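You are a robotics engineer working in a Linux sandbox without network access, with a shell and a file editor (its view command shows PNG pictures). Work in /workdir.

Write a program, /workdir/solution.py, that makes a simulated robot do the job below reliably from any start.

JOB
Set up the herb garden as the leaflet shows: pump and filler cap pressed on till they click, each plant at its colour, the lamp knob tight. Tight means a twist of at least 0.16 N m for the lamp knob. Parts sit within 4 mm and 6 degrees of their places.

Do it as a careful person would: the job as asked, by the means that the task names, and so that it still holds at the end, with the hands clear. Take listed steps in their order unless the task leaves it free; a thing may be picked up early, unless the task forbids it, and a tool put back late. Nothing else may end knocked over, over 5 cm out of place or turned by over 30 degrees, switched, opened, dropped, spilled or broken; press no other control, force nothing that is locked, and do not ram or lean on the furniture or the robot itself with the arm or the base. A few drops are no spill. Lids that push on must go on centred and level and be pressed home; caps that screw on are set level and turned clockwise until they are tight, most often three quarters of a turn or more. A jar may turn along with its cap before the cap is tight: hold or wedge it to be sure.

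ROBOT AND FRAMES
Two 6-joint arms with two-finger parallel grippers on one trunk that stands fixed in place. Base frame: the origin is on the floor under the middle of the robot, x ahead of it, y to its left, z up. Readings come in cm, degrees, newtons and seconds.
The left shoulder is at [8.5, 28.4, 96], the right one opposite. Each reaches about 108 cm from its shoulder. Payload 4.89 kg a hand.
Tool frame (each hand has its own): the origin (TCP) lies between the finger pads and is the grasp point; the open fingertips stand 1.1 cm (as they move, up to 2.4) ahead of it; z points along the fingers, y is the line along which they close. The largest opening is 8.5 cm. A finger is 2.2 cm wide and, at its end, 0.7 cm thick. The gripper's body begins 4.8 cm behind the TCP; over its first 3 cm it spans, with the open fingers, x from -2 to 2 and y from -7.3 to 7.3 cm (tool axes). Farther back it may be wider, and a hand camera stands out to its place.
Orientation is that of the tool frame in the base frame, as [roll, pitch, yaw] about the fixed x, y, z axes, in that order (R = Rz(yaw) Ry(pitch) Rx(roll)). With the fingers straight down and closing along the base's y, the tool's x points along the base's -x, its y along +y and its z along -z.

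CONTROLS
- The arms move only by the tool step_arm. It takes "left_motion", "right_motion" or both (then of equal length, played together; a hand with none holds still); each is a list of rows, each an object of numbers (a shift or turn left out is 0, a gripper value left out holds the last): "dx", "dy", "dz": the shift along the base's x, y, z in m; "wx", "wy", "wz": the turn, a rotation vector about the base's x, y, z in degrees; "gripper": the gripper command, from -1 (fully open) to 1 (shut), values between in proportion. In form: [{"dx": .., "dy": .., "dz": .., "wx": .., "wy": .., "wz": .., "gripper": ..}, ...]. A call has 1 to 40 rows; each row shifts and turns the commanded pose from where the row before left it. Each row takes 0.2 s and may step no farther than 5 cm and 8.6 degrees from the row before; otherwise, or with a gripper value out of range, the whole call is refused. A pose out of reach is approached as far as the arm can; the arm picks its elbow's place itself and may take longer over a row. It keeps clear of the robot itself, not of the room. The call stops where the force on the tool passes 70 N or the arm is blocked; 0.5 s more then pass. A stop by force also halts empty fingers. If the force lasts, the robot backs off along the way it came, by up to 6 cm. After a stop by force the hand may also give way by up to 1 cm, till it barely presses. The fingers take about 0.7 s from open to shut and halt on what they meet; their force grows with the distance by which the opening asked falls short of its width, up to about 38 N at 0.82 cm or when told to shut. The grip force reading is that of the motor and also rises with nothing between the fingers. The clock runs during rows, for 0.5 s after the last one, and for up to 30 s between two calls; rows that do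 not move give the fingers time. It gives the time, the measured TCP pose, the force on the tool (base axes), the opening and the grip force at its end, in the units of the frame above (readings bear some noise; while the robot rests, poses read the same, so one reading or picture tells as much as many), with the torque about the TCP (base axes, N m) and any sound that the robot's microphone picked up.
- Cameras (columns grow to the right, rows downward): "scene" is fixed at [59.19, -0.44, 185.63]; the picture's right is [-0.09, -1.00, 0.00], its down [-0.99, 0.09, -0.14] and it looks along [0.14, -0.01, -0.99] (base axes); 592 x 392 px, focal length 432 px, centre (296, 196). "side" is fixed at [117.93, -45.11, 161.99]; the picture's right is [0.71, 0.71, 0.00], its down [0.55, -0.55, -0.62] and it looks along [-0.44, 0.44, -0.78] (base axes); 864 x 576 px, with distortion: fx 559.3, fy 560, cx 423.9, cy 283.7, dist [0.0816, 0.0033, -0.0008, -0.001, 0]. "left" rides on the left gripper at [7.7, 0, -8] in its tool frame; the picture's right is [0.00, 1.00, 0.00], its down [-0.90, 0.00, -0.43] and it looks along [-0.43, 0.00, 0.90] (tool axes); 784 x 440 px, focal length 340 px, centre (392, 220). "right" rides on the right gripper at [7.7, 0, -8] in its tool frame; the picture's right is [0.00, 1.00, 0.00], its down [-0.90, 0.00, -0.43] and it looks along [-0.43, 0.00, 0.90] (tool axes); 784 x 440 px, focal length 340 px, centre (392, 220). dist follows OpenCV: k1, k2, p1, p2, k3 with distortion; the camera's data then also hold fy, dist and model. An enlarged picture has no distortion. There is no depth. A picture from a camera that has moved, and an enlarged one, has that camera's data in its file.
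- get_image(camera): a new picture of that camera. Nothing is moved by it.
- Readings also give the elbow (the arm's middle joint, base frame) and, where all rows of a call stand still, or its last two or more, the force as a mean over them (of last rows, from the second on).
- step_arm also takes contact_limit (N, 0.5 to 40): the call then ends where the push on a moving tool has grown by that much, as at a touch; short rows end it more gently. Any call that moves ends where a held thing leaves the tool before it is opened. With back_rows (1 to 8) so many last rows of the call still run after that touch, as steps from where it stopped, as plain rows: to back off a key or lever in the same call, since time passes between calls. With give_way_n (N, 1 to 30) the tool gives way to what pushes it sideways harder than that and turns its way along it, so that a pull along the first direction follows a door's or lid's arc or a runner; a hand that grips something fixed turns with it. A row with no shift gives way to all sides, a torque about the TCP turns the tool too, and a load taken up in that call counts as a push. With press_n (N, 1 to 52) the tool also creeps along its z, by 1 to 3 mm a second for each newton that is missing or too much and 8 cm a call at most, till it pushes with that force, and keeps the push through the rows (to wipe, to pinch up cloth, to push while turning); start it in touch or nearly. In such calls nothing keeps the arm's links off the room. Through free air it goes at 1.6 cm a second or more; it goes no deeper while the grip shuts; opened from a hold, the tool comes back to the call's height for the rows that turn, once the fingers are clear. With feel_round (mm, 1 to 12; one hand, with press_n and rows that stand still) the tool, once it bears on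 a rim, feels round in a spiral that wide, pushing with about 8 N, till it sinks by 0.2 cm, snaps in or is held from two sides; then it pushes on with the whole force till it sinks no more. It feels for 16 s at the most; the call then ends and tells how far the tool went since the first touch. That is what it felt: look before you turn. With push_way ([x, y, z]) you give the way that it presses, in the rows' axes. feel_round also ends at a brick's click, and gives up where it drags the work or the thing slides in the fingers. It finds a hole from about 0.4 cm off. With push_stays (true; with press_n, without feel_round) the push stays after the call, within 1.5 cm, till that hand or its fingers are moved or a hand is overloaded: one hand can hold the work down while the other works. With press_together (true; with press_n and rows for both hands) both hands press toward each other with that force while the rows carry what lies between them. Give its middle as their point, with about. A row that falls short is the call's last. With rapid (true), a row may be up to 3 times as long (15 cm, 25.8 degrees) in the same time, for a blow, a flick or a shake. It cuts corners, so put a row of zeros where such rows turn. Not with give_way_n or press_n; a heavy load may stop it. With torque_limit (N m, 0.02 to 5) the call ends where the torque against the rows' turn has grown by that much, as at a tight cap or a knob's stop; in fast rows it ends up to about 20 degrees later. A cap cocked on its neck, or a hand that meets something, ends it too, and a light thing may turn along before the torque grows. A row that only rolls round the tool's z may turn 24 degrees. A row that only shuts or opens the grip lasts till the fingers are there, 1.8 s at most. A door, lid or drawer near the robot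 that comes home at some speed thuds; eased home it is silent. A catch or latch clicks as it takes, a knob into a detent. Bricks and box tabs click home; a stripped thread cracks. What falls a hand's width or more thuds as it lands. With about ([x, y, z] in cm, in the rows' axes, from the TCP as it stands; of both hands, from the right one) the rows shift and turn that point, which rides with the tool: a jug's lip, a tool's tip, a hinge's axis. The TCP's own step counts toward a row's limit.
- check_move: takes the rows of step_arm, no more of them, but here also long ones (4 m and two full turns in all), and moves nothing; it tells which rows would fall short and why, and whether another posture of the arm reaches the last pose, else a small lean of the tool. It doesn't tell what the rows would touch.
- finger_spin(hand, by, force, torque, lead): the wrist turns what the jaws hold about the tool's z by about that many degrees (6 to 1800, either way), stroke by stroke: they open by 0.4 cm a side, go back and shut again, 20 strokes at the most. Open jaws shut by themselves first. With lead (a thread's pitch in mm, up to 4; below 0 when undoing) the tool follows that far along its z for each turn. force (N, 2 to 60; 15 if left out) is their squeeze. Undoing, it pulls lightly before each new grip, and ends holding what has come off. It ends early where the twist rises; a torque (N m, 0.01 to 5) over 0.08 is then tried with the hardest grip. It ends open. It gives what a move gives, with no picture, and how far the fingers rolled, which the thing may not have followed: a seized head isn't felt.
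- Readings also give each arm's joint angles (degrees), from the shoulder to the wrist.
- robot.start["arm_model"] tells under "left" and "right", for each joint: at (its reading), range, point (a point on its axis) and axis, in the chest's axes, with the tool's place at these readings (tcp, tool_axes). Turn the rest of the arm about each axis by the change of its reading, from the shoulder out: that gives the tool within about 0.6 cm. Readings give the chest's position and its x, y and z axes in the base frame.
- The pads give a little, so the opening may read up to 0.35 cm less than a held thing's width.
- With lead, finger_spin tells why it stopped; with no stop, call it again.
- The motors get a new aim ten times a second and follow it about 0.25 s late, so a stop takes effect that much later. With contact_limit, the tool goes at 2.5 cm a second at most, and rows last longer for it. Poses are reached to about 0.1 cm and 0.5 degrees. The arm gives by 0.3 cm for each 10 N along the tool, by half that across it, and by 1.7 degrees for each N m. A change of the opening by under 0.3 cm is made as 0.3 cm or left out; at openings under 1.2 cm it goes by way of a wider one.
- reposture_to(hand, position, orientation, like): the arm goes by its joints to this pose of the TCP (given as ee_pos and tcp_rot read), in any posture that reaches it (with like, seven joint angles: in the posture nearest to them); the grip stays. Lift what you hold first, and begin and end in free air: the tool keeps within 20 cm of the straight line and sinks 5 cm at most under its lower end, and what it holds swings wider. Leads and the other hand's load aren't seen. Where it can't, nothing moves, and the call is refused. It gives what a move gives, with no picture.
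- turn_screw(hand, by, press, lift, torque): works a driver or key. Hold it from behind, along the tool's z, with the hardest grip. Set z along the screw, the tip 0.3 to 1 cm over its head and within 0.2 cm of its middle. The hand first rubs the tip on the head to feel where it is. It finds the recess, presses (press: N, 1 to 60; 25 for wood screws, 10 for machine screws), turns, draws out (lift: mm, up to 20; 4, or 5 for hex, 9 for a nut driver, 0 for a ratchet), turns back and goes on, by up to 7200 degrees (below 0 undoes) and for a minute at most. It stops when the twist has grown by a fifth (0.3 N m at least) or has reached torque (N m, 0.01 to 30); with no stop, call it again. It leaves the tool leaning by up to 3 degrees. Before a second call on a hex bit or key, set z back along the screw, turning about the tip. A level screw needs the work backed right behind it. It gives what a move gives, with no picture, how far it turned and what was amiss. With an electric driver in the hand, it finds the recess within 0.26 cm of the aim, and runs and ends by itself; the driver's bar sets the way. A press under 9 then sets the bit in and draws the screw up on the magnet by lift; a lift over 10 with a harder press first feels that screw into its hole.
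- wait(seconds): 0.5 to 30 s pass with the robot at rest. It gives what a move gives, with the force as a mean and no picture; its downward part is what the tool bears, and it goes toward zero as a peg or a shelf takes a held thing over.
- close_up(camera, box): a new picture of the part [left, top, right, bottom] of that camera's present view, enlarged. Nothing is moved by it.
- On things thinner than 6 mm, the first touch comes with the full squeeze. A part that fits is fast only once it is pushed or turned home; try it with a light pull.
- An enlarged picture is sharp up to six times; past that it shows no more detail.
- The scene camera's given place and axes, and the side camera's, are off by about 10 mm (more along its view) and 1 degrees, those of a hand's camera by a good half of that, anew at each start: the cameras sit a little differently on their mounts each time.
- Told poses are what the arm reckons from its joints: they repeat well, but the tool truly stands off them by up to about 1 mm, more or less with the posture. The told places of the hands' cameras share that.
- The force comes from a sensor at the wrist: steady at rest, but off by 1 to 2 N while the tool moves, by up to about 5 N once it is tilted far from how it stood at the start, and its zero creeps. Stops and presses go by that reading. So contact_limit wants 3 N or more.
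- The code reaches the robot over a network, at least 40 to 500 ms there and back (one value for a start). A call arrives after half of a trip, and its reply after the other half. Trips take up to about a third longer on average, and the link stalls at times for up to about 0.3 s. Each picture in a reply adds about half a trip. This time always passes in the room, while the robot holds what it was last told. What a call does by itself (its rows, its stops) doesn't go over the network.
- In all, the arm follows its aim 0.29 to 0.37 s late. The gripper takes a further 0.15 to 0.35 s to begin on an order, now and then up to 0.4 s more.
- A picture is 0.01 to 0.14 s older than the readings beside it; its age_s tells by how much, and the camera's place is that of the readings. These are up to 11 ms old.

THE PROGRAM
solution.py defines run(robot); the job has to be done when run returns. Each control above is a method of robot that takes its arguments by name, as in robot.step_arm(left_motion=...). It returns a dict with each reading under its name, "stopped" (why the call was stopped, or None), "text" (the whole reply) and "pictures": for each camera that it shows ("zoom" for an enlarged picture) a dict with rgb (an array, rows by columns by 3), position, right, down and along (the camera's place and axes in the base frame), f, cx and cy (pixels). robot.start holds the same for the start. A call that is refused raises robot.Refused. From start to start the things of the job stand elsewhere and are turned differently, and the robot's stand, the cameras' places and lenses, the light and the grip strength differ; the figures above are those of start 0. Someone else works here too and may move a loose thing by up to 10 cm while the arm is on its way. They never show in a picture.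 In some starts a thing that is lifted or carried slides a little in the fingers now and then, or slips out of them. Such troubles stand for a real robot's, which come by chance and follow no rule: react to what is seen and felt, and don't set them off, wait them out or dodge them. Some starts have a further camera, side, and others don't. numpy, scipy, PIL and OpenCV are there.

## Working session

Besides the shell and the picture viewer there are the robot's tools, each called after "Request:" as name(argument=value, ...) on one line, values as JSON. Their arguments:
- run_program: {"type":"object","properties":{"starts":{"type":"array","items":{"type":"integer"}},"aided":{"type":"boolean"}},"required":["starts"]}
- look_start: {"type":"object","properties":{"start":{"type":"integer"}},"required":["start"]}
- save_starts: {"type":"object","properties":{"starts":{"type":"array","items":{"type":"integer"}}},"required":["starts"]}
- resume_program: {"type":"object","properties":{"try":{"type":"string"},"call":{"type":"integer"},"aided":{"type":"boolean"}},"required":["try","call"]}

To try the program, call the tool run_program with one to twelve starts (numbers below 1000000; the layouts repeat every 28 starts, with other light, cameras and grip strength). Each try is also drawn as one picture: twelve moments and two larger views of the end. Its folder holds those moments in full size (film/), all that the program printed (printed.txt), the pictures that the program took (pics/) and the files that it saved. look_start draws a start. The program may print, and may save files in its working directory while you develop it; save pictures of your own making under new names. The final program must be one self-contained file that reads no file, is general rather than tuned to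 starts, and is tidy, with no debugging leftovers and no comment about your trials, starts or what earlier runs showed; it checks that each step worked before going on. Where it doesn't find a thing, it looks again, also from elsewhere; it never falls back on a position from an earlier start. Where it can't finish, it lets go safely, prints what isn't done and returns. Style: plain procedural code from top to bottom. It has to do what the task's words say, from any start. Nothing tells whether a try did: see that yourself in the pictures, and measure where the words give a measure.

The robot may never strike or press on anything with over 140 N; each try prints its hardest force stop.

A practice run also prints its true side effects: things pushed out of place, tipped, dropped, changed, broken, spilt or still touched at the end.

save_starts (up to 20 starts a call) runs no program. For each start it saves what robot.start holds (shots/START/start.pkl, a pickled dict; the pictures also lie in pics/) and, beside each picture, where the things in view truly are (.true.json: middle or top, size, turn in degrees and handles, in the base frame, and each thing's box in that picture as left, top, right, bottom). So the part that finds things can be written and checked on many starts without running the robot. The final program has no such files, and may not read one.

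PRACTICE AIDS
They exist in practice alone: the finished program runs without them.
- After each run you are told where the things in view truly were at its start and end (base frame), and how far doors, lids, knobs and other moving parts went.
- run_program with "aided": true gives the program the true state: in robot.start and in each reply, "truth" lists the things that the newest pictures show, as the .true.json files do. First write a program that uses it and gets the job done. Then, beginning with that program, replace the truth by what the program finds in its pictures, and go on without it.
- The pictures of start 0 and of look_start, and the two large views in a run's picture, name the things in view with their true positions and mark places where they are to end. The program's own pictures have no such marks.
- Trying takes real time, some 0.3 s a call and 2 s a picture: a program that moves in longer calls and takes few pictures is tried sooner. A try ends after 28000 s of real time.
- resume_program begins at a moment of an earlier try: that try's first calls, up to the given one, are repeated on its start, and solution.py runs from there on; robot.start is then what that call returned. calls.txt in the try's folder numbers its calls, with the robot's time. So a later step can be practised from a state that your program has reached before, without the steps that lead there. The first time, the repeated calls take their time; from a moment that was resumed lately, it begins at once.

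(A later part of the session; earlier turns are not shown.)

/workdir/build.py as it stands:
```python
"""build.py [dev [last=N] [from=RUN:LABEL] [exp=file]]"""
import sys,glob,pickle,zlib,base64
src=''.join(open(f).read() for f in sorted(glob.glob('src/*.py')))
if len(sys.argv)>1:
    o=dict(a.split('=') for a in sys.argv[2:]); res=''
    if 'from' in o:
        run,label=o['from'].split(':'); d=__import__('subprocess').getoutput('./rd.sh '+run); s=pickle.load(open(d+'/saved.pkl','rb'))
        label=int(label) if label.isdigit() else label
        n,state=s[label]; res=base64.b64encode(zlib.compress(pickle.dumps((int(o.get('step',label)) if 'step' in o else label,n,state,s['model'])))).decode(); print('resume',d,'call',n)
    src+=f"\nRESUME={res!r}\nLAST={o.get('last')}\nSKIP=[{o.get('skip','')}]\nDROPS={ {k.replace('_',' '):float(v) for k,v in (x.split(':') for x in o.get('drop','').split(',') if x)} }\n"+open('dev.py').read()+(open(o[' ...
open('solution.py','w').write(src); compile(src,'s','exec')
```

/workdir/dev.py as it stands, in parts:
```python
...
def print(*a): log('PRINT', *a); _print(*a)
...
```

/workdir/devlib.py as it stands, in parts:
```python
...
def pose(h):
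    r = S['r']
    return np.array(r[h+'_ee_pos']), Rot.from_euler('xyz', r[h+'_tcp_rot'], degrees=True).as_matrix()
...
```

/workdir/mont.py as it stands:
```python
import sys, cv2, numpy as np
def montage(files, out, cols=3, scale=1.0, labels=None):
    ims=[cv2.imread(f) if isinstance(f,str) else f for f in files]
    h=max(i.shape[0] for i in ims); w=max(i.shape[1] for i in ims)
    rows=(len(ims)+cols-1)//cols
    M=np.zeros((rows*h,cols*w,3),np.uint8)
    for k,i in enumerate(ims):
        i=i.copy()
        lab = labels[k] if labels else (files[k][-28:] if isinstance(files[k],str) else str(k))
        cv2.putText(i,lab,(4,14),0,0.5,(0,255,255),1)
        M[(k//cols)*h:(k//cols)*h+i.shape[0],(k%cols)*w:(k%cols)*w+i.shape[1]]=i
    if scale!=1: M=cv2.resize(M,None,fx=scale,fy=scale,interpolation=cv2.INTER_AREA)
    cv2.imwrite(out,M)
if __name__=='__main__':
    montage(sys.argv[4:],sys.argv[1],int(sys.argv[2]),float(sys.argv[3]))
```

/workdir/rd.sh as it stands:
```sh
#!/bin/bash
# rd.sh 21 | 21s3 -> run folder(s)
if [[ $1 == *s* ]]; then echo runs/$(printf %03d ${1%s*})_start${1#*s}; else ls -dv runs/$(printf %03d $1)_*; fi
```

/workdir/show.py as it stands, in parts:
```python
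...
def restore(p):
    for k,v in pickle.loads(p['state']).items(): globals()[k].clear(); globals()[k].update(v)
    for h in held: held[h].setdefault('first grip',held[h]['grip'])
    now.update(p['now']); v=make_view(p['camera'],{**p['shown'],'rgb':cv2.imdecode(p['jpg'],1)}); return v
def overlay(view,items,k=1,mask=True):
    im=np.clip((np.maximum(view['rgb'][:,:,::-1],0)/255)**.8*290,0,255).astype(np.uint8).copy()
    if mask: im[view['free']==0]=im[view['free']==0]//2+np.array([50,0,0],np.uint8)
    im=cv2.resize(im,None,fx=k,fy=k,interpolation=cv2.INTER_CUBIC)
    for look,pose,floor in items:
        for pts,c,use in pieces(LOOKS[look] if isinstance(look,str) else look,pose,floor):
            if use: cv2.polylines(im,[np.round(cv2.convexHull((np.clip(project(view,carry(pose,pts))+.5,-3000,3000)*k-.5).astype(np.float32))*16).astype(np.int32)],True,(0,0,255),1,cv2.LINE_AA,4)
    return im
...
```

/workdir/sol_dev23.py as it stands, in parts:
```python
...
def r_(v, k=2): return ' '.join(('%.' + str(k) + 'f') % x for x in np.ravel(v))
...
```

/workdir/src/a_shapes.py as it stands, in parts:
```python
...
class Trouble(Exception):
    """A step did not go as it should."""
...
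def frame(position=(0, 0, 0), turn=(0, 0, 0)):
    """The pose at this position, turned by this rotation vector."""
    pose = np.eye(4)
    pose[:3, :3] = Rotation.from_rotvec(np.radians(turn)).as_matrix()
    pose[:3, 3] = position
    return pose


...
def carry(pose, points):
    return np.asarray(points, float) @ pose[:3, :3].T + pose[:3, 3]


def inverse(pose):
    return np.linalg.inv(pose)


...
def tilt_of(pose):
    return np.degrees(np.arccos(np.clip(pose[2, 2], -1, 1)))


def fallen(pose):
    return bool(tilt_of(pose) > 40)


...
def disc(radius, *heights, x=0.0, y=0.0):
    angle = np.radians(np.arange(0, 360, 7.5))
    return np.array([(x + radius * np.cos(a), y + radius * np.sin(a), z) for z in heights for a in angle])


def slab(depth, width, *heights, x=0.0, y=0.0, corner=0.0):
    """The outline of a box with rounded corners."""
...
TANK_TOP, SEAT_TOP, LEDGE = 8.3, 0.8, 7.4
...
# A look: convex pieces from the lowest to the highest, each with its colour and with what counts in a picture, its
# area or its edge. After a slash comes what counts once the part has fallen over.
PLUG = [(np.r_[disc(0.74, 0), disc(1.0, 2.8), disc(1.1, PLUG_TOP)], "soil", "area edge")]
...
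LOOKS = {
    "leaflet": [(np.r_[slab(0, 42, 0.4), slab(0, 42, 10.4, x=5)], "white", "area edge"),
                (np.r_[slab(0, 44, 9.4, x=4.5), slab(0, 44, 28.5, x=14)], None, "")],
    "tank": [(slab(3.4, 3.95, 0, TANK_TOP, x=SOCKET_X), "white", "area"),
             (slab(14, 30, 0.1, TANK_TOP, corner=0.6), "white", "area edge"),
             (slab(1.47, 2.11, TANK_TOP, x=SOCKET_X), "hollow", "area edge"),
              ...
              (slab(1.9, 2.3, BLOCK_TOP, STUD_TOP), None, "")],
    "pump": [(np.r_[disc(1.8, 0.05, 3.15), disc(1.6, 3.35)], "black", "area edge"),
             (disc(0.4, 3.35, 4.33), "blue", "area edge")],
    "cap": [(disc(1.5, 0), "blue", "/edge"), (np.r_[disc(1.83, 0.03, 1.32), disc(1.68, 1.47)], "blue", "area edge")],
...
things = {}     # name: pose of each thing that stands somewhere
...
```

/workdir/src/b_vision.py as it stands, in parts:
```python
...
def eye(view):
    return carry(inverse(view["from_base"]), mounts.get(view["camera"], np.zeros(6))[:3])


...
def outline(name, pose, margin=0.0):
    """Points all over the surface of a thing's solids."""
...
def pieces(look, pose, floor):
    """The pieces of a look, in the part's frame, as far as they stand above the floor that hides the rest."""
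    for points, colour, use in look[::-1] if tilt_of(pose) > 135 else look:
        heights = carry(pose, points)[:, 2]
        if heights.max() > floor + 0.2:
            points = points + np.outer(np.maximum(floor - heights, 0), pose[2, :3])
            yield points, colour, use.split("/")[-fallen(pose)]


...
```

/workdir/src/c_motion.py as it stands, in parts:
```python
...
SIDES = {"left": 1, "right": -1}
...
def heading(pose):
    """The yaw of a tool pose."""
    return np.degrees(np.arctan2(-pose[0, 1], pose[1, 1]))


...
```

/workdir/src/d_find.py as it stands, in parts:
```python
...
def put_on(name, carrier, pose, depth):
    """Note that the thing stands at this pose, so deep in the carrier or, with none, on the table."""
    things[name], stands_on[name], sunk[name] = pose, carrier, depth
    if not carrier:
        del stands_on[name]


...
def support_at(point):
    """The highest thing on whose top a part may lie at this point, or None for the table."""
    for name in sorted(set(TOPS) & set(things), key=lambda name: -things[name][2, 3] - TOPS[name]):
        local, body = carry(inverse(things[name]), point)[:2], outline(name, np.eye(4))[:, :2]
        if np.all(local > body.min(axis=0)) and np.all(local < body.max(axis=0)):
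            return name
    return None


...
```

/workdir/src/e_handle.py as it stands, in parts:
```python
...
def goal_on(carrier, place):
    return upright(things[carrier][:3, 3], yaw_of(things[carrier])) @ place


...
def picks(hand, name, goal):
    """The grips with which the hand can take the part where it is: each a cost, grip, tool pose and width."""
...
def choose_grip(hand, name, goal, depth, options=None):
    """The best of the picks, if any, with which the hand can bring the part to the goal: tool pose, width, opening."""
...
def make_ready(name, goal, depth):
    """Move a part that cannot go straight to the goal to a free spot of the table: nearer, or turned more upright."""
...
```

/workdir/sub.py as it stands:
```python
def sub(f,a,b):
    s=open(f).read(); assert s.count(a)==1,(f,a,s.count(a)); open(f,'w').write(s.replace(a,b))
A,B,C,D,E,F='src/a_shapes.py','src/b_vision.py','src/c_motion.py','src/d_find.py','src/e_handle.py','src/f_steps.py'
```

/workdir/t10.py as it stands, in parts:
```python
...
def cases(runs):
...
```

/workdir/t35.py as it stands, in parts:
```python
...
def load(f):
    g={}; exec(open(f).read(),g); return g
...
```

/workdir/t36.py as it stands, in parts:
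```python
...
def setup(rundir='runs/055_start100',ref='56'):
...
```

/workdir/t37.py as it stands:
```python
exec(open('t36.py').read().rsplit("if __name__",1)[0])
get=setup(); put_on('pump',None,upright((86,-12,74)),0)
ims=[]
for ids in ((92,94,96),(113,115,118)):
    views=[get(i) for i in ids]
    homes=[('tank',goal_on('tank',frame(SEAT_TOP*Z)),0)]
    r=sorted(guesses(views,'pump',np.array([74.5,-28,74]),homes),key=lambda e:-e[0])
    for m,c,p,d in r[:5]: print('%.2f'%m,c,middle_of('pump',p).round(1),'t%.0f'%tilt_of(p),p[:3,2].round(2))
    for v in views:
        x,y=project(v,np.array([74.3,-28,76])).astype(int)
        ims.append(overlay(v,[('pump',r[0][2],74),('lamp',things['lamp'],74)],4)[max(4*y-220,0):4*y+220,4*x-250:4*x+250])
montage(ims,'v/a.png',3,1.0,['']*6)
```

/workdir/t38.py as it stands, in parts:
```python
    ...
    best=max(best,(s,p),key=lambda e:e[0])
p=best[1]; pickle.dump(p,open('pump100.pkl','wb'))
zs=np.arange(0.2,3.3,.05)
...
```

```bash
cd /workdir && python3 - <<'E'
from sub import *
sub(A,'''# area or its edge. After a slash comes what counts once the part has fallen over.''','''# area or its edge. After a slash comes what counts once the part has fallen over; a dash leaves the piece out.''')
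sub(A,'''    "pump": [(np.r_[disc(1.8, 0.05, 3.15), disc(1.6, 3.35)], "black", "area edge"),
             (disc(0.4, 3.35, 4.33), "blue", "area edge")],''','''    "pump": [(np.r_[disc(1.8, 0.05, 3.15), disc(1.6, 3.35)], "black", "area edge")]
    + [(carry(frame(turn=yaw * Z), slab(0, 0.95, 1.4, 2.0, x=-1.75)), "blue", "-/area") for yaw in range(-60, 61, 30)]
    + [(disc(0.4, 3.35, 4.33), "blue", "area edge")],''')
sub(B,'''        heights = carry(pose, points)[:, 2]
        if heights.max() > floor + 0.2:
            points = points + np.outer(np.maximum(floor - heights, 0), pose[2, :3])
            yield points, colour, use.split("/")[-fallen(pose)]''','''        heights, use = carry(pose, points)[:, 2], use.split("/")[-fallen(pose)]
        if heights.max() > floor + 0.2 and use != "-":
            yield points + np.outer(np.maximum(floor - heights, 0), pose[2, :3]), colour, use''')
sub(D,'''        local, body = carry(inverse(things[name]), point)[:2], outline(name, np.eye(4))[:, :2]
        if np.all(local > body.min(axis=0)) and np.all(local < body.max(axis=0)):
            return name''','''        offsets = [(points - carry(inverse(things[name]), point))[:, :2] for points, _, _ in LOOKS[name]]
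        if any(offset.min(axis=0).max() < 0 < offset.max(axis=0).min() for offset in offsets):
            return name''')
E
python3 t36.py | cut -c1-110; python3 t37.py
cat > t39.py <<'E'
exec(open('t36.py').read().rsplit("if __name__",1)[0])
get=setup(); get(80); get(92); p=pickle.load(open('pump100.pkl','rb')); put_on('pump',None,p,74-p[2,3])
goal=goal_on('tank',frame(SEAT_TOP*Z))
for h in SIDES:
    o=picks(h,'pump',goal); print(h,len(o),[(round(c,1),round(heading(q)),round(180-tilt_of(q)),round(q[2,3]-74,1)) for c,g,q,w in o[:6]], choose_grip(h,'pump',goal,0) is not None)
def pick_up(h,n,p,d): print('pick',h,p[:3,3].round(1),round(tilt_of(p)))
def set_down(*a): pass
def set_opening(*a): pass
def travel(h,p): print('travel',h,p[:3,3].round(1))
def move(h,g,**k): print('move',[p[:3,3].round(1) for p in g])
try: make_ready('pump',goal,0)
except Trouble as e: print(e)
E
python3 t39.py
```

```text
pump was [ 86.1 -14.6  74. ] lamp [ 76.9 -32.9  74. ] -3.525497249345546
78 scene [ 60.   2. 186.] 0.45 [ 75.2 -29.7] t90 | 0.33 [ 75.8 -28.4] t0 | 0.28 [ 87.6 -30.9] t0
80 left [ 58.  10. 112.] 0.40 [ 74.7 -28.2] t90 | 0.33 [ 74.8 -27. ] t0 | 0.27 [ 91.1 -24.4] t90
83 left [ 58.  35. 112.] 0.08 [74.1 14.9] t0 | 0.07 [73.3 14. ] t90 | 0.07 [68.5 14.3] t90
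85 left [ 76.  35. 112.] 0.20 [77.1 13.6] t90 | 0.19 [75.2 13.7] t90 | 0.17 [76.4 13.6] t0
88 left [ 76.  10. 112.] 0.37 [ 74.7 -26.9] t0 | 0.37 [ 73.9 -27.7] t90 | 0.28 [ 91.4 -23.6] t90
92 right [ 75. -16. 107.] 0.50 [ 74.2 -28.4] t90 | 0.31 [ 74.  -27.6] t0 | 0.27 [ 91.2 -24.7] t90
94 right [ 63. -26. 107.] 0.53 [ 74.2 -28.4] t90 | 0.49 [ 73.7 -26.9] t90 | 0.38 [ 73.8 -27.6] t0
96 right [ 74. -37. 107.] 0.58 [ 74.2 -28.5] t90 | 0.57 [ 74.1 -28.5] t90 | 0.36 [ 74.6 -30.1] t0
99 right [ 58.  -9. 111.] 0.56 [ 74.2 -28.3] t90 | 0.35 [ 73.9 -27.6] t0 | 0.29 [ 74.2 -27. ] t0
101 right [ 58. -34. 111.] 0.57 [ 74.1 -28.5] t90 | 0.52 [ 73.5 -26.9] t90 | 0.48 [ 73.7 -27.8] t0
104 right [ 75. -17. 107.] 0.50 [ 74.3 -28.4] t90 | 0.31 [ 74.  -27.6] t0 | 0.26 [ 90.7 -25.1] t90
106 right [ 63. -27. 107.] 0.53 [ 74.2 -28.6] t90 | 0.43 [ 73.9 -26.8] t90 | 0.39 [ 73.7 -27.7] t0
108 right [ 74. -38. 107.] 0.54 [ 74.1 -28.5] t90 | 0.54 [ 74.2 -28.4] t90 | 0.33 [ 74.6 -30.1] t0
111 right [ 76. -34. 111.] 0.59 [ 74.3 -28.4] t90 | 0.57 [ 74.1 -28.6] t90 | 0.45 [ 74.7 -29.9] t0
113 right [ 76. -20. 107.] 0.52 [ 74.1 -28.5] t90 | 0.32 [ 73.9 -27.6] t0 | 0.26 [ 90.7 -25.1] t90
115 right [ 64. -29. 107.] 0.59 [ 74.2 -28.5] t90 | 0.53 [ 73.7 -26.9] t90 | 0.42 [ 73.7 -27.8] t0
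118 right [ 75. -40. 107.] 0.57 [ 74.2 -28.5] t90 | 0.54 [ 74.1 -28.6] t90 | 0.32 [ 74.6 -30.2] t0
121 right [ 76.  -9. 111.] 0.54 [ 73.7 -26.9] t90 | 0.32 [ 74.1 -27.6] t0 | 0.25 [ 90.8 -24.9] t90
124 right [ 89.  -0. 105.] 0.46 [ 74.1 -26.6] t90 | 0.45 [ 74.9 -28.1] t90 | 0.30 [ 75.2 -26.6] t0
126 right [ 76. -10. 105.] 0.61 [ 73.9 -26.9] t90 | 0.46 [ 74.3 -27.4] t0 | 0.36 [ 74.5 -26.5] t90
129 right [ 87. -21. 105.] 0.27 [ 92.1 -24.1] t0 | 0.17 [90.3 -8.5] t90 | 0.10 [ 59.8 -17.8] t0
1.42 None [ 74.2 -28.5  75.8] t90 [ 0.38 -0.93  0.  ]
1.42 None [ 74.2 -28.5  75.8] t90 [ 0.38 -0.93  0.  ]
1.42 None [ 74.2 -28.5  75.8] t90 [ 0.38 -0.93  0.  ]
1.25 None [ 74.2 -28.5  75.8] t91 [ 0.38 -0.92 -0.02]
1.25 None [ 74.2 -28.5  75.8] t91 [ 0.38 -0.92 -0.02]
1.50 None [ 74.2 -28.5  75.8] t90 [ 0.38 -0.93  0.  ]
1.49 None [ 74.2 -28.5  75.8] t90 [ 0.38 -0.93  0.  ]
1.49 None [ 74.2 -28.5  75.8] t90 [ 0.38 -0.93  0.  ]
1.31 None [ 74.2 -28.5  75.8] t90 [ 0.38 -0.93 -0.01]
1.31 None [ 74.2 -28.5  75.8] t90 [ 0.38 -0.93 -0.01]
left 9 [(np.float64(8.1), -68, 33, np.float64(3.6)), (np.float64(8.4), 112, 33, np.float64(3.6)), (np.float64(9.2), -68, 47, np.float64(3.3)), (np.float64(9.6), 112, 47, np.float64(3.3)), (np.float64(10.4), -68, 33, np.float64(3.3)), (np.float64(10.7), 112, 33, np.float64(3.3))] False
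right 31 [(np.float64(7.4), -68, 21, np.float64(3.8)), (np.float64(7.6), -68, 21, np.float64(3.5)), (np.float64(7.7), -68, 21, np.float64(3.8)), (np.float64(7.8), -68, 15, np.float64(3.9)), (np.float64(7.9), -68, 15, np.float64(3.5)), (np.float64(8.0), -68, 33, np.float64(3.6))] False
pick right [ 81.3 -20.7  74. ] 0
```

View /workdir/v/a.png

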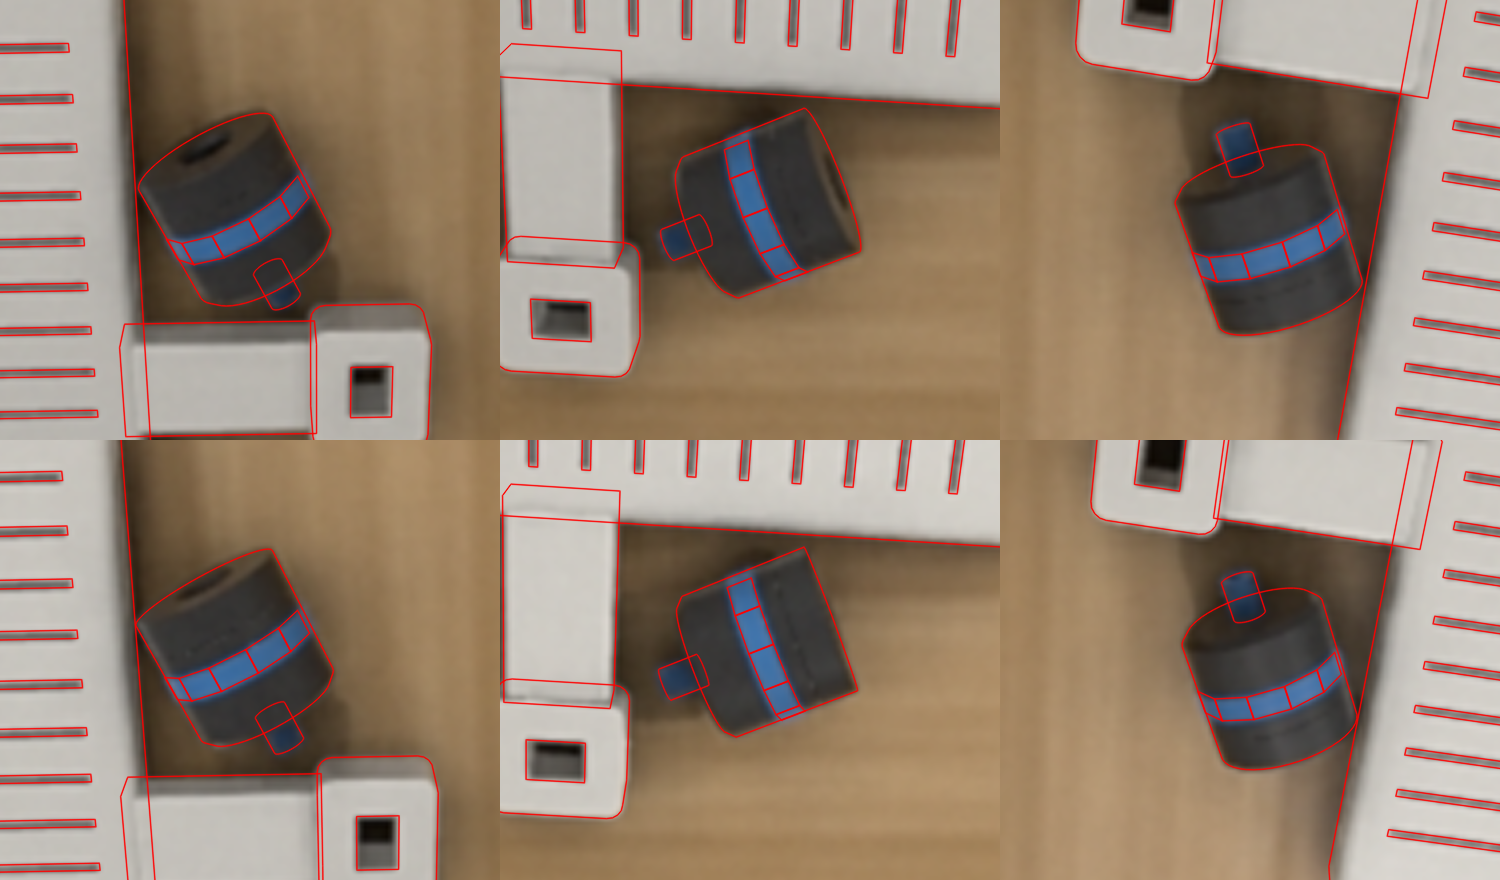

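```bash
cd /workdir && cat > exp_drops.py <<'E'

_run2 = run
def run(robot):
    global KEEP
    KEEP = True
    r = np.random.RandomState(int(abs(robot.start['right_ee_pos'][0] * 1000 + robot.start['left_ee_pos'][1] * 77)) % 99991 + SEED)
    for k in KINDS:
        n = {'basket': 6, 'basil': 2, 'rosemary': 2, 'seed plug': 2, 'dome': 2}.get(k)
        DROPS[k + (' %d' % r.randint(1, n + 1) if n else '')] = r.uniform(0.1, 0.95)
    _run2(robot)
_recover = recover; _tries = {}
def recover(hand, name, homes):
    _tries[name] = _tries.get(name, 0) + 1
    if _tries[name] > 4 or _tries.get((name, 'no')): raise Trouble('enough')
    try: return _recover(hand, name, homes)
    except Trouble as e:
        if 'not found again' in str(e): _tries[name, 'no'] = 1
        raise
E
cp exp_drops.py exp_d1.py; echo "SEED=1; KINDS=['pump','deck','cap']" >> exp_d1.py; python3 build.py dev last=5 exp=exp_d1.py
```

```text
(no output)
```

Request:
run_program(starts=[100,2,5,8,16,19,22,26], aided=true)

```text
start 100: the program ran to its end; ended at 458 s after 155 calls; force stops 0; side effects: none; picture: runs/057_start100/film.png
truly, at the start (base frame, cm): garden tank middle [91.6, 5.8, 78.1], turned -93.0 degrees; planting deck middle [69.9, 0.3, 75.1], turned -93.0 degrees; grow basket middle [71.1, 43.1, 76.9], turned -84.0 degrees; purple basil seedling middle [96.1, 43.3, 78.8], turned -97.0 degrees; grow basket middle [71.7, 36.9, 76.9], turned -84.0 degrees; purple basil seedling middle [88.5, 31.7, 78.8], turned -47.0 degrees; grow basket middle [72.4, 30.8, 76.9], turned -84.0 degrees; rosemary seedling middle [94.7, 31.0, 79.9], turned 3.0 degrees; grow basket middle [77.2, 43.8, 76.9], turned -84.0 degrees; rosemary seedling middle [89.2, 37.9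, 79.9], turned 53.0 degrees; grow basket middle [77.9, 37.6, 76.9], turned -84.0 degrees; seed plug middle [89.9, 44.0, 77.2], turned 103.0 degrees; grow basket middle [78.6, 31.5, 76.9], turned -84.0 degrees; seed plug middle [95.4, 37.2, 77.2], turned 153.0 degrees; clear dome middle [92.5, -14.4, 75.8], turned -86.0 degrees; clear dome middle [101.1, -20.0, 75.8], turned -93.0 degrees
truly, at the end (base frame, cm): garden tank middle [74.6, -0.7, 78.1], turned -90.0 degrees; planting deck middle [73.0, -0.8, 82.5], turned -90.0 degrees; grow basket middle [71.1, 43.1, 76.9], turned -84.0 degrees; purple basil seedling middle [96.1, 43.3, 78.8], turned -97.0 degrees; grow basket middle [71.7, 36.9, 76.9], turned -84.0 degrees; purple basil seedling middle [88.5, 31.7, 78.8], turned -47.0 degrees; grow basket middle [72.4, 30.8, 76.9], turned -84.0 degrees; rosemary seedling middle [94.7, 31.0, 79.9], turned 3.0 degrees; grow basket middle [77.2, 43.8, 76.9], turned -84.0 degrees; rosemary seedling middle [89.2, 37.9, 79.9], turned 53.0 degrees; grow basket middle [77.9, 37.6, 76.9], turned -84.0 degrees; seed plug middle [89.9, 44.0, 77.2], turned 103.0 degrees; grow basket middle [78.6, 31.5, 76.9], turned -84.0 degrees; seed plug middle [95.4, 37.2, 77.2], turned 153.0 degrees; clear dome middle [92.5, -14.4, 75.8], turned -86.0 degrees; clear dome middle [101.1, -20.0, 75.8], turned -93.0 degrees
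pump: dropped for practice
deck: dropped for practice
cap: dropped for practice
The herb garden is set up.

start 2: the program ran to its end; ended at 484 s after 158 calls; force stops 0; side effects: none; picture: runs/057_start2/film.png
truly, at the start (base frame, cm): garden tank middle [91.6, 5.2, 78.1], turned -92.0 degrees; planting deck middle [68.8, 3.2, 75.1], turned -88.0 degrees; grow basket middle [70.3, 45.0, 76.9], turned -88.0 degrees; purple basil seedling middle [93.0, 42.9, 78.8], turned -83.0 degrees; grow basket middle [70.5, 38.8, 76.9], turned -88.0 degrees; purple basil seedling middle [88.2, 29.9, 78.8], turned -33.0 degrees; grow basket middle [70.8, 32.6, 76.9], turned -88.0 degrees; rosemary seedling middle [94.4, 30.6, 79.9], turned 17.0 degrees; grow basket middle [76.4, 45.2, 76.9], turned -88.0 degrees; rosemary seedling middle [87.5, 36.1, 79.9], turned 67.0 degrees; grow basket middle [76.7, 39.1, 76.9], turned -88.0 degrees; seed plug middle [86.8, 42.2, 77.2], turned 117.0 degrees; grow basket middle [77.0, 32.9, 76.9], turned -88.0 degrees; seed plug middle [93.7, 36.8, 77.2], turned 167.0 degrees; clear dome middle [93.7, -18.9, 75.8], turned -106.0 degrees; clear dome middle [91.8, -29.5, 75.8], turned -91.0 degrees
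truly, at the end (base frame, cm): garden tank middle [72.0, 3.4, 78.1], turned -90.0 degrees; planting deck middle [70.2, 3.3, 82.5], turned -90.0 degrees; grow basket middle [70.3, 45.0, 76.9], turned -88.0 degrees; purple basil seedling middle [93.0, 42.9, 78.8], turned -83.0 degrees; grow basket middle [70.5, 38.8, 76.9], turned -88.0 degrees; purple basil seedling middle [88.2, 29.9, 78.8], turned -33.0 degrees; grow basket middle [70.8, 32.6, 76.9], turned -88.0 degrees; rosemary seedling middle [94.4, 30.6, 79.9], turned 17.0 degrees; grow basket middle [76.4, 45.2, 76.9], turned -88.0 degrees; rosemary seedling middle [87.5, 36.1, 79.9], turned 67.0 degrees; grow basket middle [76.7, 39.1, 76.9], turned -88.0 degrees; seed plug middle [86.8, 42.2, 77.2], turned 117.0 degrees; grow basket middle [77.0, 32.9, 76.9], turned -88.0 degrees; seed plug middle [93.7, 36.8, 77.2], turned 167.0 degrees; clear dome middle [93.7, -18.9, 75.8], turned -106.0 degrees; clear dome middle [91.8, -29.5, 75.8], turned -91.0 degrees
pump: dropped for practice
deck: dropped for practice
cap: dropped for practice
The herb garden is set up.

start 5: the program ran to its end; ended at 558 s after 173 calls; force stops 0; side effects: none; picture: runs/057_start5/film.png
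truly, at the start (base frame, cm): garden tank middle [91.0, 4.0, 78.1], turned -91.0 degrees; planting deck middle [71.0, 3.1, 75.1], turned -85.0 degrees; grow basket middle [70.2, 36.8, 76.9], turned -94.0 degrees; purple basil seedling middle [92.4, 37.0, 78.8], turned -91.0 degrees; grow basket middle [69.7, 30.6, 76.9], turned -94.0 degrees; purple basil seedling middle [85.9, 24.8, 78.8], turned -41.0 degrees; grow basket middle [69.3, 24.4, 76.9], turned -94.0 degrees; rosemary seedling middle [92.1, 24.6, 79.9], turned 9.0 degrees; grow basket middle [76.4, 36.3, 76.9], turned -94.0 degrees; rosemary seedling middle [86.1, 31.0, 79.9], turned 59.0 degrees; grow basket middle [75.9, 30.2, 76.9], turned -94.0 degrees; seed plug middle [86.2, 37.2, 77.2], turned 109.0 degrees; grow basket middle [75.5, 24.0, 76.9], turned -94.0 degrees; seed plug middle [92.3, 30.8, 77.2], turned 159.0 degrees; clear dome middle [92.9, -17.9, 75.8], turned -105.0 degrees; clear dome middle [92.9, -26.0, 75.8], turned -100.0 degrees
truly, at the end (base frame, cm): garden tank middle [74.7, -1.1, 78.1], turned -90.0 degrees; planting deck middle [72.9, -1.1, 82.5], turned -90.0 degrees; grow basket middle [70.2, 36.8, 76.9], turned -94.0 degrees; purple basil seedling middle [92.4, 37.0, 78.8], turned -91.0 degrees; grow basket middle [69.7, 30.6, 76.9], turned -94.0 degrees; purple basil seedling middle [85.9, 24.8, 78.8], turned -41.0 degrees; grow basket middle [69.3, 24.4, 76.9], turned -94.0 degrees; rosemary seedling middle [92.1, 24.6, 79.9], turned 9.0 degrees; grow basket middle [76.4, 36.3, 76.9], turned -94.0 degrees; rosemary seedling middle [86.1, 31.0, 79.9], turned 59.0 degrees; grow basket middle [75.9, 30.2, 76.9], turned -94.0 degrees; seed plug middle [86.2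, 37.2, 77.2], turned 109.0 degrees; grow basket middle [75.5, 24.0, 76.9], turned -94.0 degrees; seed plug middle [92.3, 30.8, 77.2], turned 159.0 degrees; clear dome middle [92.9, -17.9, 75.8], turned -105.0 degrees; clear dome middle [92.9, -26.0, 75.8], turned -100.0 degrees
pump: dropped for practice
deck: the fingers did not close on the deck
deck: dropped for practice
cap: dropped for practice
The herb garden is set up.

start 8: the program ran to its end; ended at 297 s after 79 calls; force stops 0; side effects: none; picture: runs/057_start8/film.png
truly, at the start (base frame, cm): garden tank middle [91.3, 5.0, 78.1], turned -85.0 degrees; planting deck middle [68.1, 3.9, 75.1], turned -90.0 degrees; grow basket middle [66.5, 42.7, 76.9], turned -91.0 degrees; purple basil seedling middle [92.9, 40.1, 78.8], turned -106.0 degrees; grow basket middle [66.4, 36.5, 76.9], turned -91.0 degrees; purple basil seedling middle [83.5, 30.0, 78.8], turned -56.0 degrees; grow basket middle [66.2, 30.3, 76.9], turned -91.0 degrees; rosemary seedling middle [89.4, 28.2, 79.9], turned -6.0 degrees; grow basket middle [72.7, 42.6, 76.9], turned -91.0 degrees; rosemary seedling middle [85.2, 35.9, 79.9], turned 44.0 degrees; grow basket middle [72.6, 36.4, 76.9], turned -91.0 degrees; seed plug middle [87.0, 41.9, 77.2], turned 94.0 degrees; grow basket middle [72.4, 30.2, 76.9], turned -91.0 degrees; seed plug middle [91.2, 34.2, 77.2], turned 144.0 degrees; clear dome middle [91.1, -18.3, 75.8], turned -109.0 degrees; clear dome middle [95.8, -27.5, 75.8], turned -103.0 degrees
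truly, at the end (base frame, cm): garden tank middle [91.3, 5.0, 78.1], turned -85.0 degrees; planting deck middle [68.1, 3.9, 75.1], turned -90.0 degrees; grow basket middle [66.5, 42.7, 76.9], turned -91.0 degrees; purple basil seedling middle [92.9, 40.1, 78.8], turned -106.0 degrees; grow basket middle [66.4, 36.5, 76.9], turned -91.0 degrees; purple basil seedling middle [83.5, 30.0, 78.8], turned -56.0 degrees; grow basket middle [66.2, 30.3, 76.9], turned -91.0 degrees; rosemary seedling middle [89.4, 28.2, 79.9], turned -6.0 degrees; grow basket middle [72.7, 42.6, 76.9], turned -91.0 degrees; rosemary seedling middle [85.2, 35.9, 79.9], turned 44.0 degrees; grow basket middle [72.6, 36.4, 76.9], turned -91.0 degrees; seed plug middle [87.0, 41.9, 77.2], turned 94.0 degrees; grow basket middle [72.4, 30.2, 76.9], turned -91.0 degrees; seed plug middle [91.2, 34.2, 77.2], turned 144.0 degrees; clear dome middle [91.1, -18.3, 75.8], turned -109.0 degrees; clear dome middle [95.8, -27.5, 75.8], turned -103.0 degrees
pump: dropped for practice
pump: it was not found again
pump: enough
pump: enough
pump: enough
pump: enough
pump: enough
pump: enough
Stopped: the pump could not be put in its place. Not done: the pump, the deck, bringing the tank within reach, the filler cap.

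start 16: the program ran to its end; ended at 869 s after 254 calls; force stops 0; side effects: none; picture: runs/057_start16/film.png
truly, at the start (base frame, cm): garden tank middle [91.6, 5.8, 78.1], turned -93.0 degrees; planting deck middle [69.9, 0.3, 75.1], turned -93.0 degrees; grow basket middle [71.1, 43.1, 76.9], turned -84.0 degrees; purple basil seedling middle [96.1, 43.3, 78.8], turned -97.0 degrees; grow basket middle [71.7, 36.9, 76.9], turned -84.0 degrees; purple basil seedling middle [88.5, 31.7, 78.8], turned -47.0 degrees; grow basket middle [72.4, 30.8, 76.9], turned -84.0 degrees; rosemary seedling middle [94.7, 31.0, 79.9], turned 3.0 degrees; grow basket middle [77.2, 43.8, 76.9], turned -84.0 degrees; rosemary seedling middle [89.2, 37.9, 79.9], turned 53.0 degrees; grow basket middle [77.9, 37.6, 76.9], turned -84.0 degrees; seed plug middle [89.9, 44.0, 77.2], turned 103.0 degrees; grow basket middle [78.6, 31.5, 76.9], turned -84.0 degrees; seed plug middle [95.4, 37.2, 77.2], turned 153.0 degrees; clear dome middle [92.5, -14.4, 75.8], turned -86.0 degrees; clear dome middle [101.1, -20.0, 75.8], turned -93.0 degrees
truly, at the end (base frame, cm): garden tank middle [75.2, -2.6, 78.1], turned -90.0 degrees; planting deck middle [73.5, -2.7, 82.5], turned -90.0 degrees; grow basket middle [71.1, 43.1, 76.9], turned -84.0 degrees; purple basil seedling middle [96.1, 43.3, 78.8], turned -97.0 degrees; grow basket middle [71.7, 36.9, 76.9], turned -84.0 degrees; purple basil seedling middle [88.5, 31.7, 78.8], turned -47.0 degrees; grow basket middle [72.4, 30.8, 76.9], turned -84.0 degrees; rosemary seedling middle [94.7, 31.0, 79.9], turned 3.0 degrees; grow basket middle [77.2, 43.8, 76.9], turned -84.0 degrees; rosemary seedling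 middle [89.2, 37.9, 79.9], turned 53.0 degrees; grow basket middle [77.9, 37.6, 76.9], turned -84.0 degrees; seed plug middle [89.9, 44.0, 77.2], turned 103.0 degrees; grow basket middle [78.6, 31.5, 76.9], turned -84.0 degrees; seed plug middle [95.4, 37.2, 77.2], turned 153.0 degrees; clear dome middle [92.5, -14.4, 75.8], turned -86.0 degrees; clear dome middle [101.1, -20.0, 75.8], turned -93.0 degrees
pump: dropped for practice
pump: it slipped out of the fingers
pump: it slipped out of the fingers
pump: the right hand has no room or reach to grip the pump
pump: it is not seen at its place
deck: dropped for practice
cap: the fingers did not close on the cap
cap: dropped for practice
The herb garden is set up.

start 19: the program ran to its end; ended at 243 s after 66 calls; force stops 0; side effects: none; picture: runs/057_start19/film.png
truly, at the start (base frame, cm): garden tank middle [89.6, 5.6, 78.1], turned -84.0 degrees; planting deck middle [70.5, 4.4, 75.1], turned -90.0 degrees; grow basket middle [69.8, 44.3, 76.9], turned -77.0 degrees; purple basil seedling middle [95.7, 42.4, 78.8], turned -73.0 degrees; grow basket middle [71.2, 38.2, 76.9], turned -77.0 degrees; purple basil seedling middle [93.5, 28.7, 78.8], turned -23.0 degrees; grow basket middle [72.7, 32.2, 76.9], turned -77.0 degrees; rosemary seedling middle [99.4, 30.5, 79.9], turned 27.0 degrees; grow basket middle [75.9, 45.7, 76.9], turned -77.0 degrees; rosemary seedling middle [91.7, 34.6, 79.9], turned 77.0 degrees; grow basket middle [77.3, 39.6, 76.9], turned -77.0 degrees; seed plug middle [89.8, 40.5, 77.2], turned 127.0 degrees; grow basket middle [78.7, 33.6, 76.9], turned -77.0 degrees; seed plug middle [97.6, 36.4, 77.2], turned 177.0 degrees; clear dome middle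 [98.3, -17.1, 75.8], turned -85.0 degrees; clear dome middle [91.9, -18.2, 75.8], turned -82.0 degrees
truly, at the end (base frame, cm): garden tank middle [89.6, 5.6, 78.1], turned -84.0 degrees; planting deck middle [70.5, 4.4, 75.1], turned -90.0 degrees; grow basket middle [69.8, 44.3, 76.9], turned -77.0 degrees; purple basil seedling middle [95.7, 42.4, 78.8], turned -73.0 degrees; grow basket middle [71.2, 38.2, 76.9], turned -77.0 degrees; purple basil seedling middle [93.5, 28.7, 78.8], turned -23.0 degrees; grow basket middle [72.7, 32.2, 76.9], turned -77.0 degrees; rosemary seedling middle [99.4, 30.5, 79.9], turned 27.0 degrees; grow basket middle [75.9, 45.7, 76.9], turned -77.0 degrees; rosemary seedling middle [91.7, 34.6, 79.9], turned 77.0 degrees; grow basket middle [77.3, 39.6, 76.9], turned -77.0 degrees; seed plug middle [89.8, 40.5, 77.2], turned 127.0 degrees; grow basket middle [78.7, 33.6, 76.9], turned -77.0 degrees; seed plug middle [97.6, 36.4, 77.2], turned 177.0 degrees; clear dome middle [98.3, -17.1, 75.8], turned -85.0 degrees; clear dome middle [91.9, -18.2, 75.8], turned -82.0 degrees
pump: dropped for practice
pump: there is no room to grip the pump
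pump: there is no room to grip the pump
pump: there is no room to grip the pump
pump: there is no room to grip the pump
pump: there is no room to grip the pump
pump: there is no room to grip the pump
pump: there is no room to grip the pump
Stopped: the pump could not be put in its place. Not done: the pump, the deck, bringing the tank within reach, the filler cap.

start 22: the program ran to its end; ended at 811 s after 234 calls; force stops 0; side effects: none; picture: runs/057_start22/film.png
truly, at the start (base frame, cm): garden tank middle [89.1, 3.8, 78.1], turned -84.0 degrees; planting deck middle [69.2, 3.3, 75.1], turned -91.0 degrees; grow basket middle [69.2, 43.0, 76.9], turned -103.0 degrees; purple basil seedling middle [98.1, 39.4, 78.8], turned -121.0 degrees; grow basket middle [67.8, 37.0, 76.9], turned -103.0 degrees; purple basil seedling middle [86.3, 32.0, 78.8], turned -71.0 degrees; grow basket middle [66.4, 31.0, 76.9], turned -103.0 degrees; rosemary seedling middle [91.6, 28.8, 79.9], turned -21.0 degrees; grow basket middle [75.3, 41.6, 76.9], turned -103.0 degrees; rosemary seedling middle [89.5, 37.3, 79.9], turned 29.0 degrees; grow basket middle [73.9, 35.6, 76.9], turned -103.0 degrees; seed plug middle [92.8, 42.6, 77.2], turned 79.0 degrees; grow basket middle [72.5, 29.6, 76.9], turned -103.0 degrees; seed plug middle [94.8, 34.1, 77.2], turned 129.0 degrees; clear dome middle [101.1, -16.6, 75.8], turned -81.0 degrees; clear dome middle [92.9, -20.1, 75.8], turned -113.0 degrees
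truly, at the end (base frame, cm): garden tank middle [72.0, 3.5, 78.1], turned -89.0 degrees; planting deck middle [70.3, 3.5, 82.5], turned -89.0 degrees; grow basket middle [69.2, 43.0, 76.9], turned -103.0 degrees; purple basil seedling middle [98.1, 39.4, 78.8], turned -121.0 degrees; grow basket middle [67.8, 37.0, 76.9], turned -103.0 degrees; purple basil seedling middle [86.3, 32.0, 78.8], turned -71.0 degrees; grow basket middle [66.4, 31.0, 76.9], turned -103.0 degrees; rosemary seedling middle [91.6, 28.8, 79.9], turned -21.0 degrees; grow basket middle [75.3, 41.6, 76.9], turned -103.0 degrees; rosemary seedling middle [89.5, 37.3, 79.9], turned 29.0 degrees; grow basket middle [73.9, 35.6, 76.9], turned -103.0 degrees; seed plug middle [92.8, 42.6, 77.2], turned 79.0 degrees; grow basket middle [72.5, 29.6, 76.9], turned -103.0 degrees; seed plug middle [94.8, 34.1, 77.2], turned 129.0 degrees; clear dome middle [101.1, -16.6, 75.8], turned -81.0 degrees; clear dome middle [93.6, -20.5, 75.8], turned -120.0 degrees
pump: dropped for practice
pump: it was pushed into the open
pump: it was pushed into the open
pump: it was pushed into the open
deck: dropped for practice
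deck: it slipped out of the fingers
cap: dropped for practice
The herb garden is set up.

start 26: the program ran to its end; ended at 524 s after 145 calls; force stops 0; side effects: none; picture: runs/057_start26/film.png
truly, at the start (base frame, cm): garden tank middle [90.7, 5.1, 78.1], turned -83.0 degrees; planting deck middle [71.9, 1.0, 75.1], turned -90.0 degrees; grow basket middle [65.3, 37.0, 76.9], turned -86.0 degrees; purple basil seedling middle [92.7, 40.8, 78.8], turned -88.0 degrees; grow basket middle [65.7, 30.8, 76.9], turned -86.0 degrees; purple basil seedling middle [87.0, 28.1, 78.8], turned -38.0 degrees; grow basket middle [66.1, 24.6, 76.9], turned -86.0 degrees; rosemary seedling middle [93.2, 28.4, 79.9], turned 12.0 degrees; grow basket middle [71.5, 37.4, 76.9], turned -86.0 degrees; rosemary seedling middle [86.8, 34.3, 79.9], turned 62.0 degrees; grow basket middle [71.9, 31.2, 76.9], turned -86.0 degrees; seed plug middle [86.5, 40.5, 77.2], turned 112.0 degrees; grow basket middle [72.3, 25.0, 76.9], turned -86.0 degrees; seed plug middle [93.0, 34.6, 77.2], turned 162.0 degrees; clear dome middle [101.2, -16.3, 75.8], turned -76.0 degrees; clear dome middle [95.9, -25.3, 75.8], turned -116.0 degrees
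truly, at the end (base frame, cm): garden tank middle [75.0, -1.7, 78.1], turned -89.0 degrees; planting deck middle [73.2, -1.8, 82.5], turned -89.0 degrees; grow basket middle [65.3, 37.0, 76.9], turned -86.0 degrees; purple basil seedling middle [92.7, 40.8, 78.8], turned -88.0 degrees; grow basket middle [65.7, 30.8, 76.9], turned -86.0 degrees; purple basil seedling middle [87.0, 28.1, 78.8], turned -38.0 degrees; grow basket middle [66.1, 24.6, 76.9], turned -86.0 degrees; rosemary seedling middle [93.2, 28.4, 79.9], turned 12.0 degrees; grow basket middle [71.5, 37.4, 76.9], turned -86.0 degrees; rosemary seedling middle [86.8, 34.3, 79.9], turned 62.0 degrees; grow basket middle [71.9, 31.2, 76.9], turned -86.0 degrees; seed plug middle [86.5, 40.5, 77.2], turned 112.0 degrees; grow basket middle [72.3, 25.0, 76.9], turned -86.0 degrees; seed plug middle [93.0, 34.6, 77.2], turned 162.0 degrees; clear dome middle [101.2, -16.3, 75.8], turned -76.0 degrees; clear dome middle [95.9, -25.3, 75.8], turned -116.0 degrees
pump: dropped for practice
deck: dropped for practice
cap: dropped for practice
cap: there is no room to grip the cap
cap: there is no room to grip the cap
cap: there is no room to grip the cap
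cap: there is no room to grip the cap
cap: there is no room to grip the cap
cap: there is no room to grip the cap
cap: there is no room to grip the cap
Stopped: the cap could not be put in its place. Not done: the filler cap.
```

```bash
cd /workdir && python3 build.py; for s in 8 16 19 22 26; do echo == $s; grep -E "DROP|GUESS|FALLEN|PRINT" runs/057_start$s/log.txt | cut -c1-150 | uniq -f2 | head -14; done; python3 - <<'E'
exec(open('show.py').read().split("if __name__")[0])
ims=[];t=[]
for s in (8,19,26):
    R=load('57s%d'%s); c=[pickle.loads(x) for x in pickle.load(open('runs/057_start%d/cases.pkl'%s,'rb'))]
    c=c[0] if s==8 else c[-1]
    for i in c['ids']: ims.append(overlay(restore(R[i]),[],1,False)); t.append('%d:%d'%(s,i))
montage(ims,'v/a.png',3,.66,t)
E
```

```text
== 8
[49 291] DROP pump row 7 of 15
[50 292] PRINT pump: dropped for practice
[59 478] GUESS 171s 0.59 tank 87.2 -5.8 77.7 t27 | 0.55 tank 87.3 -5.8 77.7 t25 | 0.54 tank 87.4 -5.7 76.8 t0
[59 478] FALLEN pump False tank mid 87.2 -5.8 77.7 tilt 27 floor 74.3
[78 738] PRINT pump: it was not found again
[78 738] PRINT pump: enough
[78 738] PRINT Stopped: the pump could not be put in its place. Not done: the pump, the deck, bringing the tank within reach, the filler cap.
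== 16
[49 291] DROP pump row 2 of 14
[50 291] PRINT pump: dropped for practice
[59 458] GUESS 153s 1.64 None 85.4 -14.4 76.5 t0 | 1.64 None 85.4 -14.4 76.5 t0 | 1.64 None 85.4 -14.4 76.5 t0
[59 458] FALLEN pump True None mid 85.4 -14.4 76.5 tilt 0 floor 74.0
[67 480] PRINT pump: it slipped out of the fingers
[76 648] GUESS 151s 1.47 None 79.3 -5.4 75.8 t90 | 1.47 None 79.3 -5.4 75.8 t90 | 1.35 None 79.2 -5.5 75.8 t89
[76 648] FALLEN pump True None mid 79.3 -5.4 75.8 tilt 90 floor 74.0
[96 706] PRINT pump: it slipped out of the fingers
[105 833] GUESS 115s 1.19 None 73.2 -27.2 75.8 t90 | 1.18 None 73.2 -27.2 75.8 t90 | 1.17 None 73.2 -27.2 75.8 t90
[105 833] FALLEN pump True None mid 73.2 -27.2 75.8 tilt 90 floor 74.0
[120 880] PRINT pump: the right hand has no room or reach to grip the pump
[148 946] PRINT pump: it is not seen at its place
[155 988] GUESS 36s 1.44 tank 89.9 5.9 77.3 t0 | 1.42 tank 89.9 5.9 77.3 t0 | 1.42 tank 89.9 5.9 77.3 t0
[155 988] FALLEN pump True tank mid 89.9 5.9 77.3 tilt 0 floor 74.8
== 19
[49 282] DROP pump row 8 of 15
[50 284] PRINT pump: dropped for practice
[59 474] GUESS 175s 1.60 tank 87.0 -6.7 77.3 t0 | 1.60 tank 87.0 -6.7 77.3 t0 | 1.60 tank 87.0 -6.7 77.3 t0
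[59 474] FALLEN pump True tank mid 87.0 -6.7 77.3 tilt 0 floor 74.8
[59 491] PRINT pump: there is no room to grip the pump
[65 635] PRINT Stopped: the pump could not be put in its place. Not done: the pump, the deck, bringing the tank within reach, the filler cap.
== 22
[49 274] DROP pump row 5 of 14
[50 275] PRINT pump: dropped for practice
[59 449] GUESS 155s 1.50 None 92.5 -15.7 75.8 t90 | 1.50 None 92.5 -15.7 75.8 t90 | 1.34 None 92.5 -15.7 75.9 t88
[59 449] FALLEN pump True None mid 92.5 -15.7 75.8 tilt 90 floor 74.0
[63 477] PRINT pump: it was pushed into the open
[70 664] GUESS 169s 1.35 None 91.4 -13.7 75.8 t90 | 1.35 None 91.4 -13.7 75.8 t90 | 1.35 None 91.4 -13.7 75.8 t90
[70 664] FALLEN pump True None mid 91.4 -13.7 75.8 tilt 90 floor 74.0
[75 692] PRINT pump: it was pushed into the open
[82 810] GUESS 98s 1.37 None 81.1 -13.8 75.8 t90 | 1.37 None 81.1 -13.8 75.8 t90 | 1.37 None 81.1 -13.8 75.8 t90
[82 810] FALLEN pump True None mid 81.1 -13.8 75.8 tilt 90 floor 74.0
[86 848] PRINT pump: it was pushed into the open
[93 925] GUESS 62s 1.67 None 85.5 -22.4 75.8 t90 | 1.66 None 85.5 -22.4 75.8 t90 | 1.66 None 85.5 -22.4 75.8 t90
[93 925] FALLEN pump True None mid 85.5 -22.4 75.8 tilt 90 floor 74.0
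[131 975] DROP deck row 5 of 13
== 26
[49 269] DROP pump row 4 of 14
[50 270] PRINT pump: dropped for practice
[59 443] GUESS 157s 1.76 None 83.5 -15.0 76.5 t0 | 1.75 None 83.5 -15.0 76.5 t0 | 1.75 None 83.5 -15.0 76.5 t0
[59 443] FALLEN pump True None mid 83.5 -15.0 76.5 tilt 0 floor 74.0
[85 495] DROP deck row 7 of 13
[86 496] PRINT deck: dropped for practice
[95 726] GUESS 183s 1.70 None 73.9 4.5 74.4 t0 | 1.70 None 73.9 4.5 74.4 t0 | 1.70 None 73.9 4.5 74.4 t0
[95 726] FALLEN deck True None mid 73.9 4.5 74.4 tilt 0 floor 74.0
[128 794] DROP cap row 8 of 14
[129 796] PRINT cap: dropped for practice
[138 870] GUESS 61s 1.08 None 82.7 -7.1 74.8 t0 | 1.08 None 82.7 -7.1 74.8 t0 | 1.07 None 82.7 -7.1 74.8 t0
[138 870] FALLEN cap True None mid 82.7 -7.1 74.8 tilt 0 floor 74.0
[138 890] PRINT cap: there is no room to grip the cap
[144 976] PRINT Stopped: the cap could not be put in its place. Not done: the filler cap.
```

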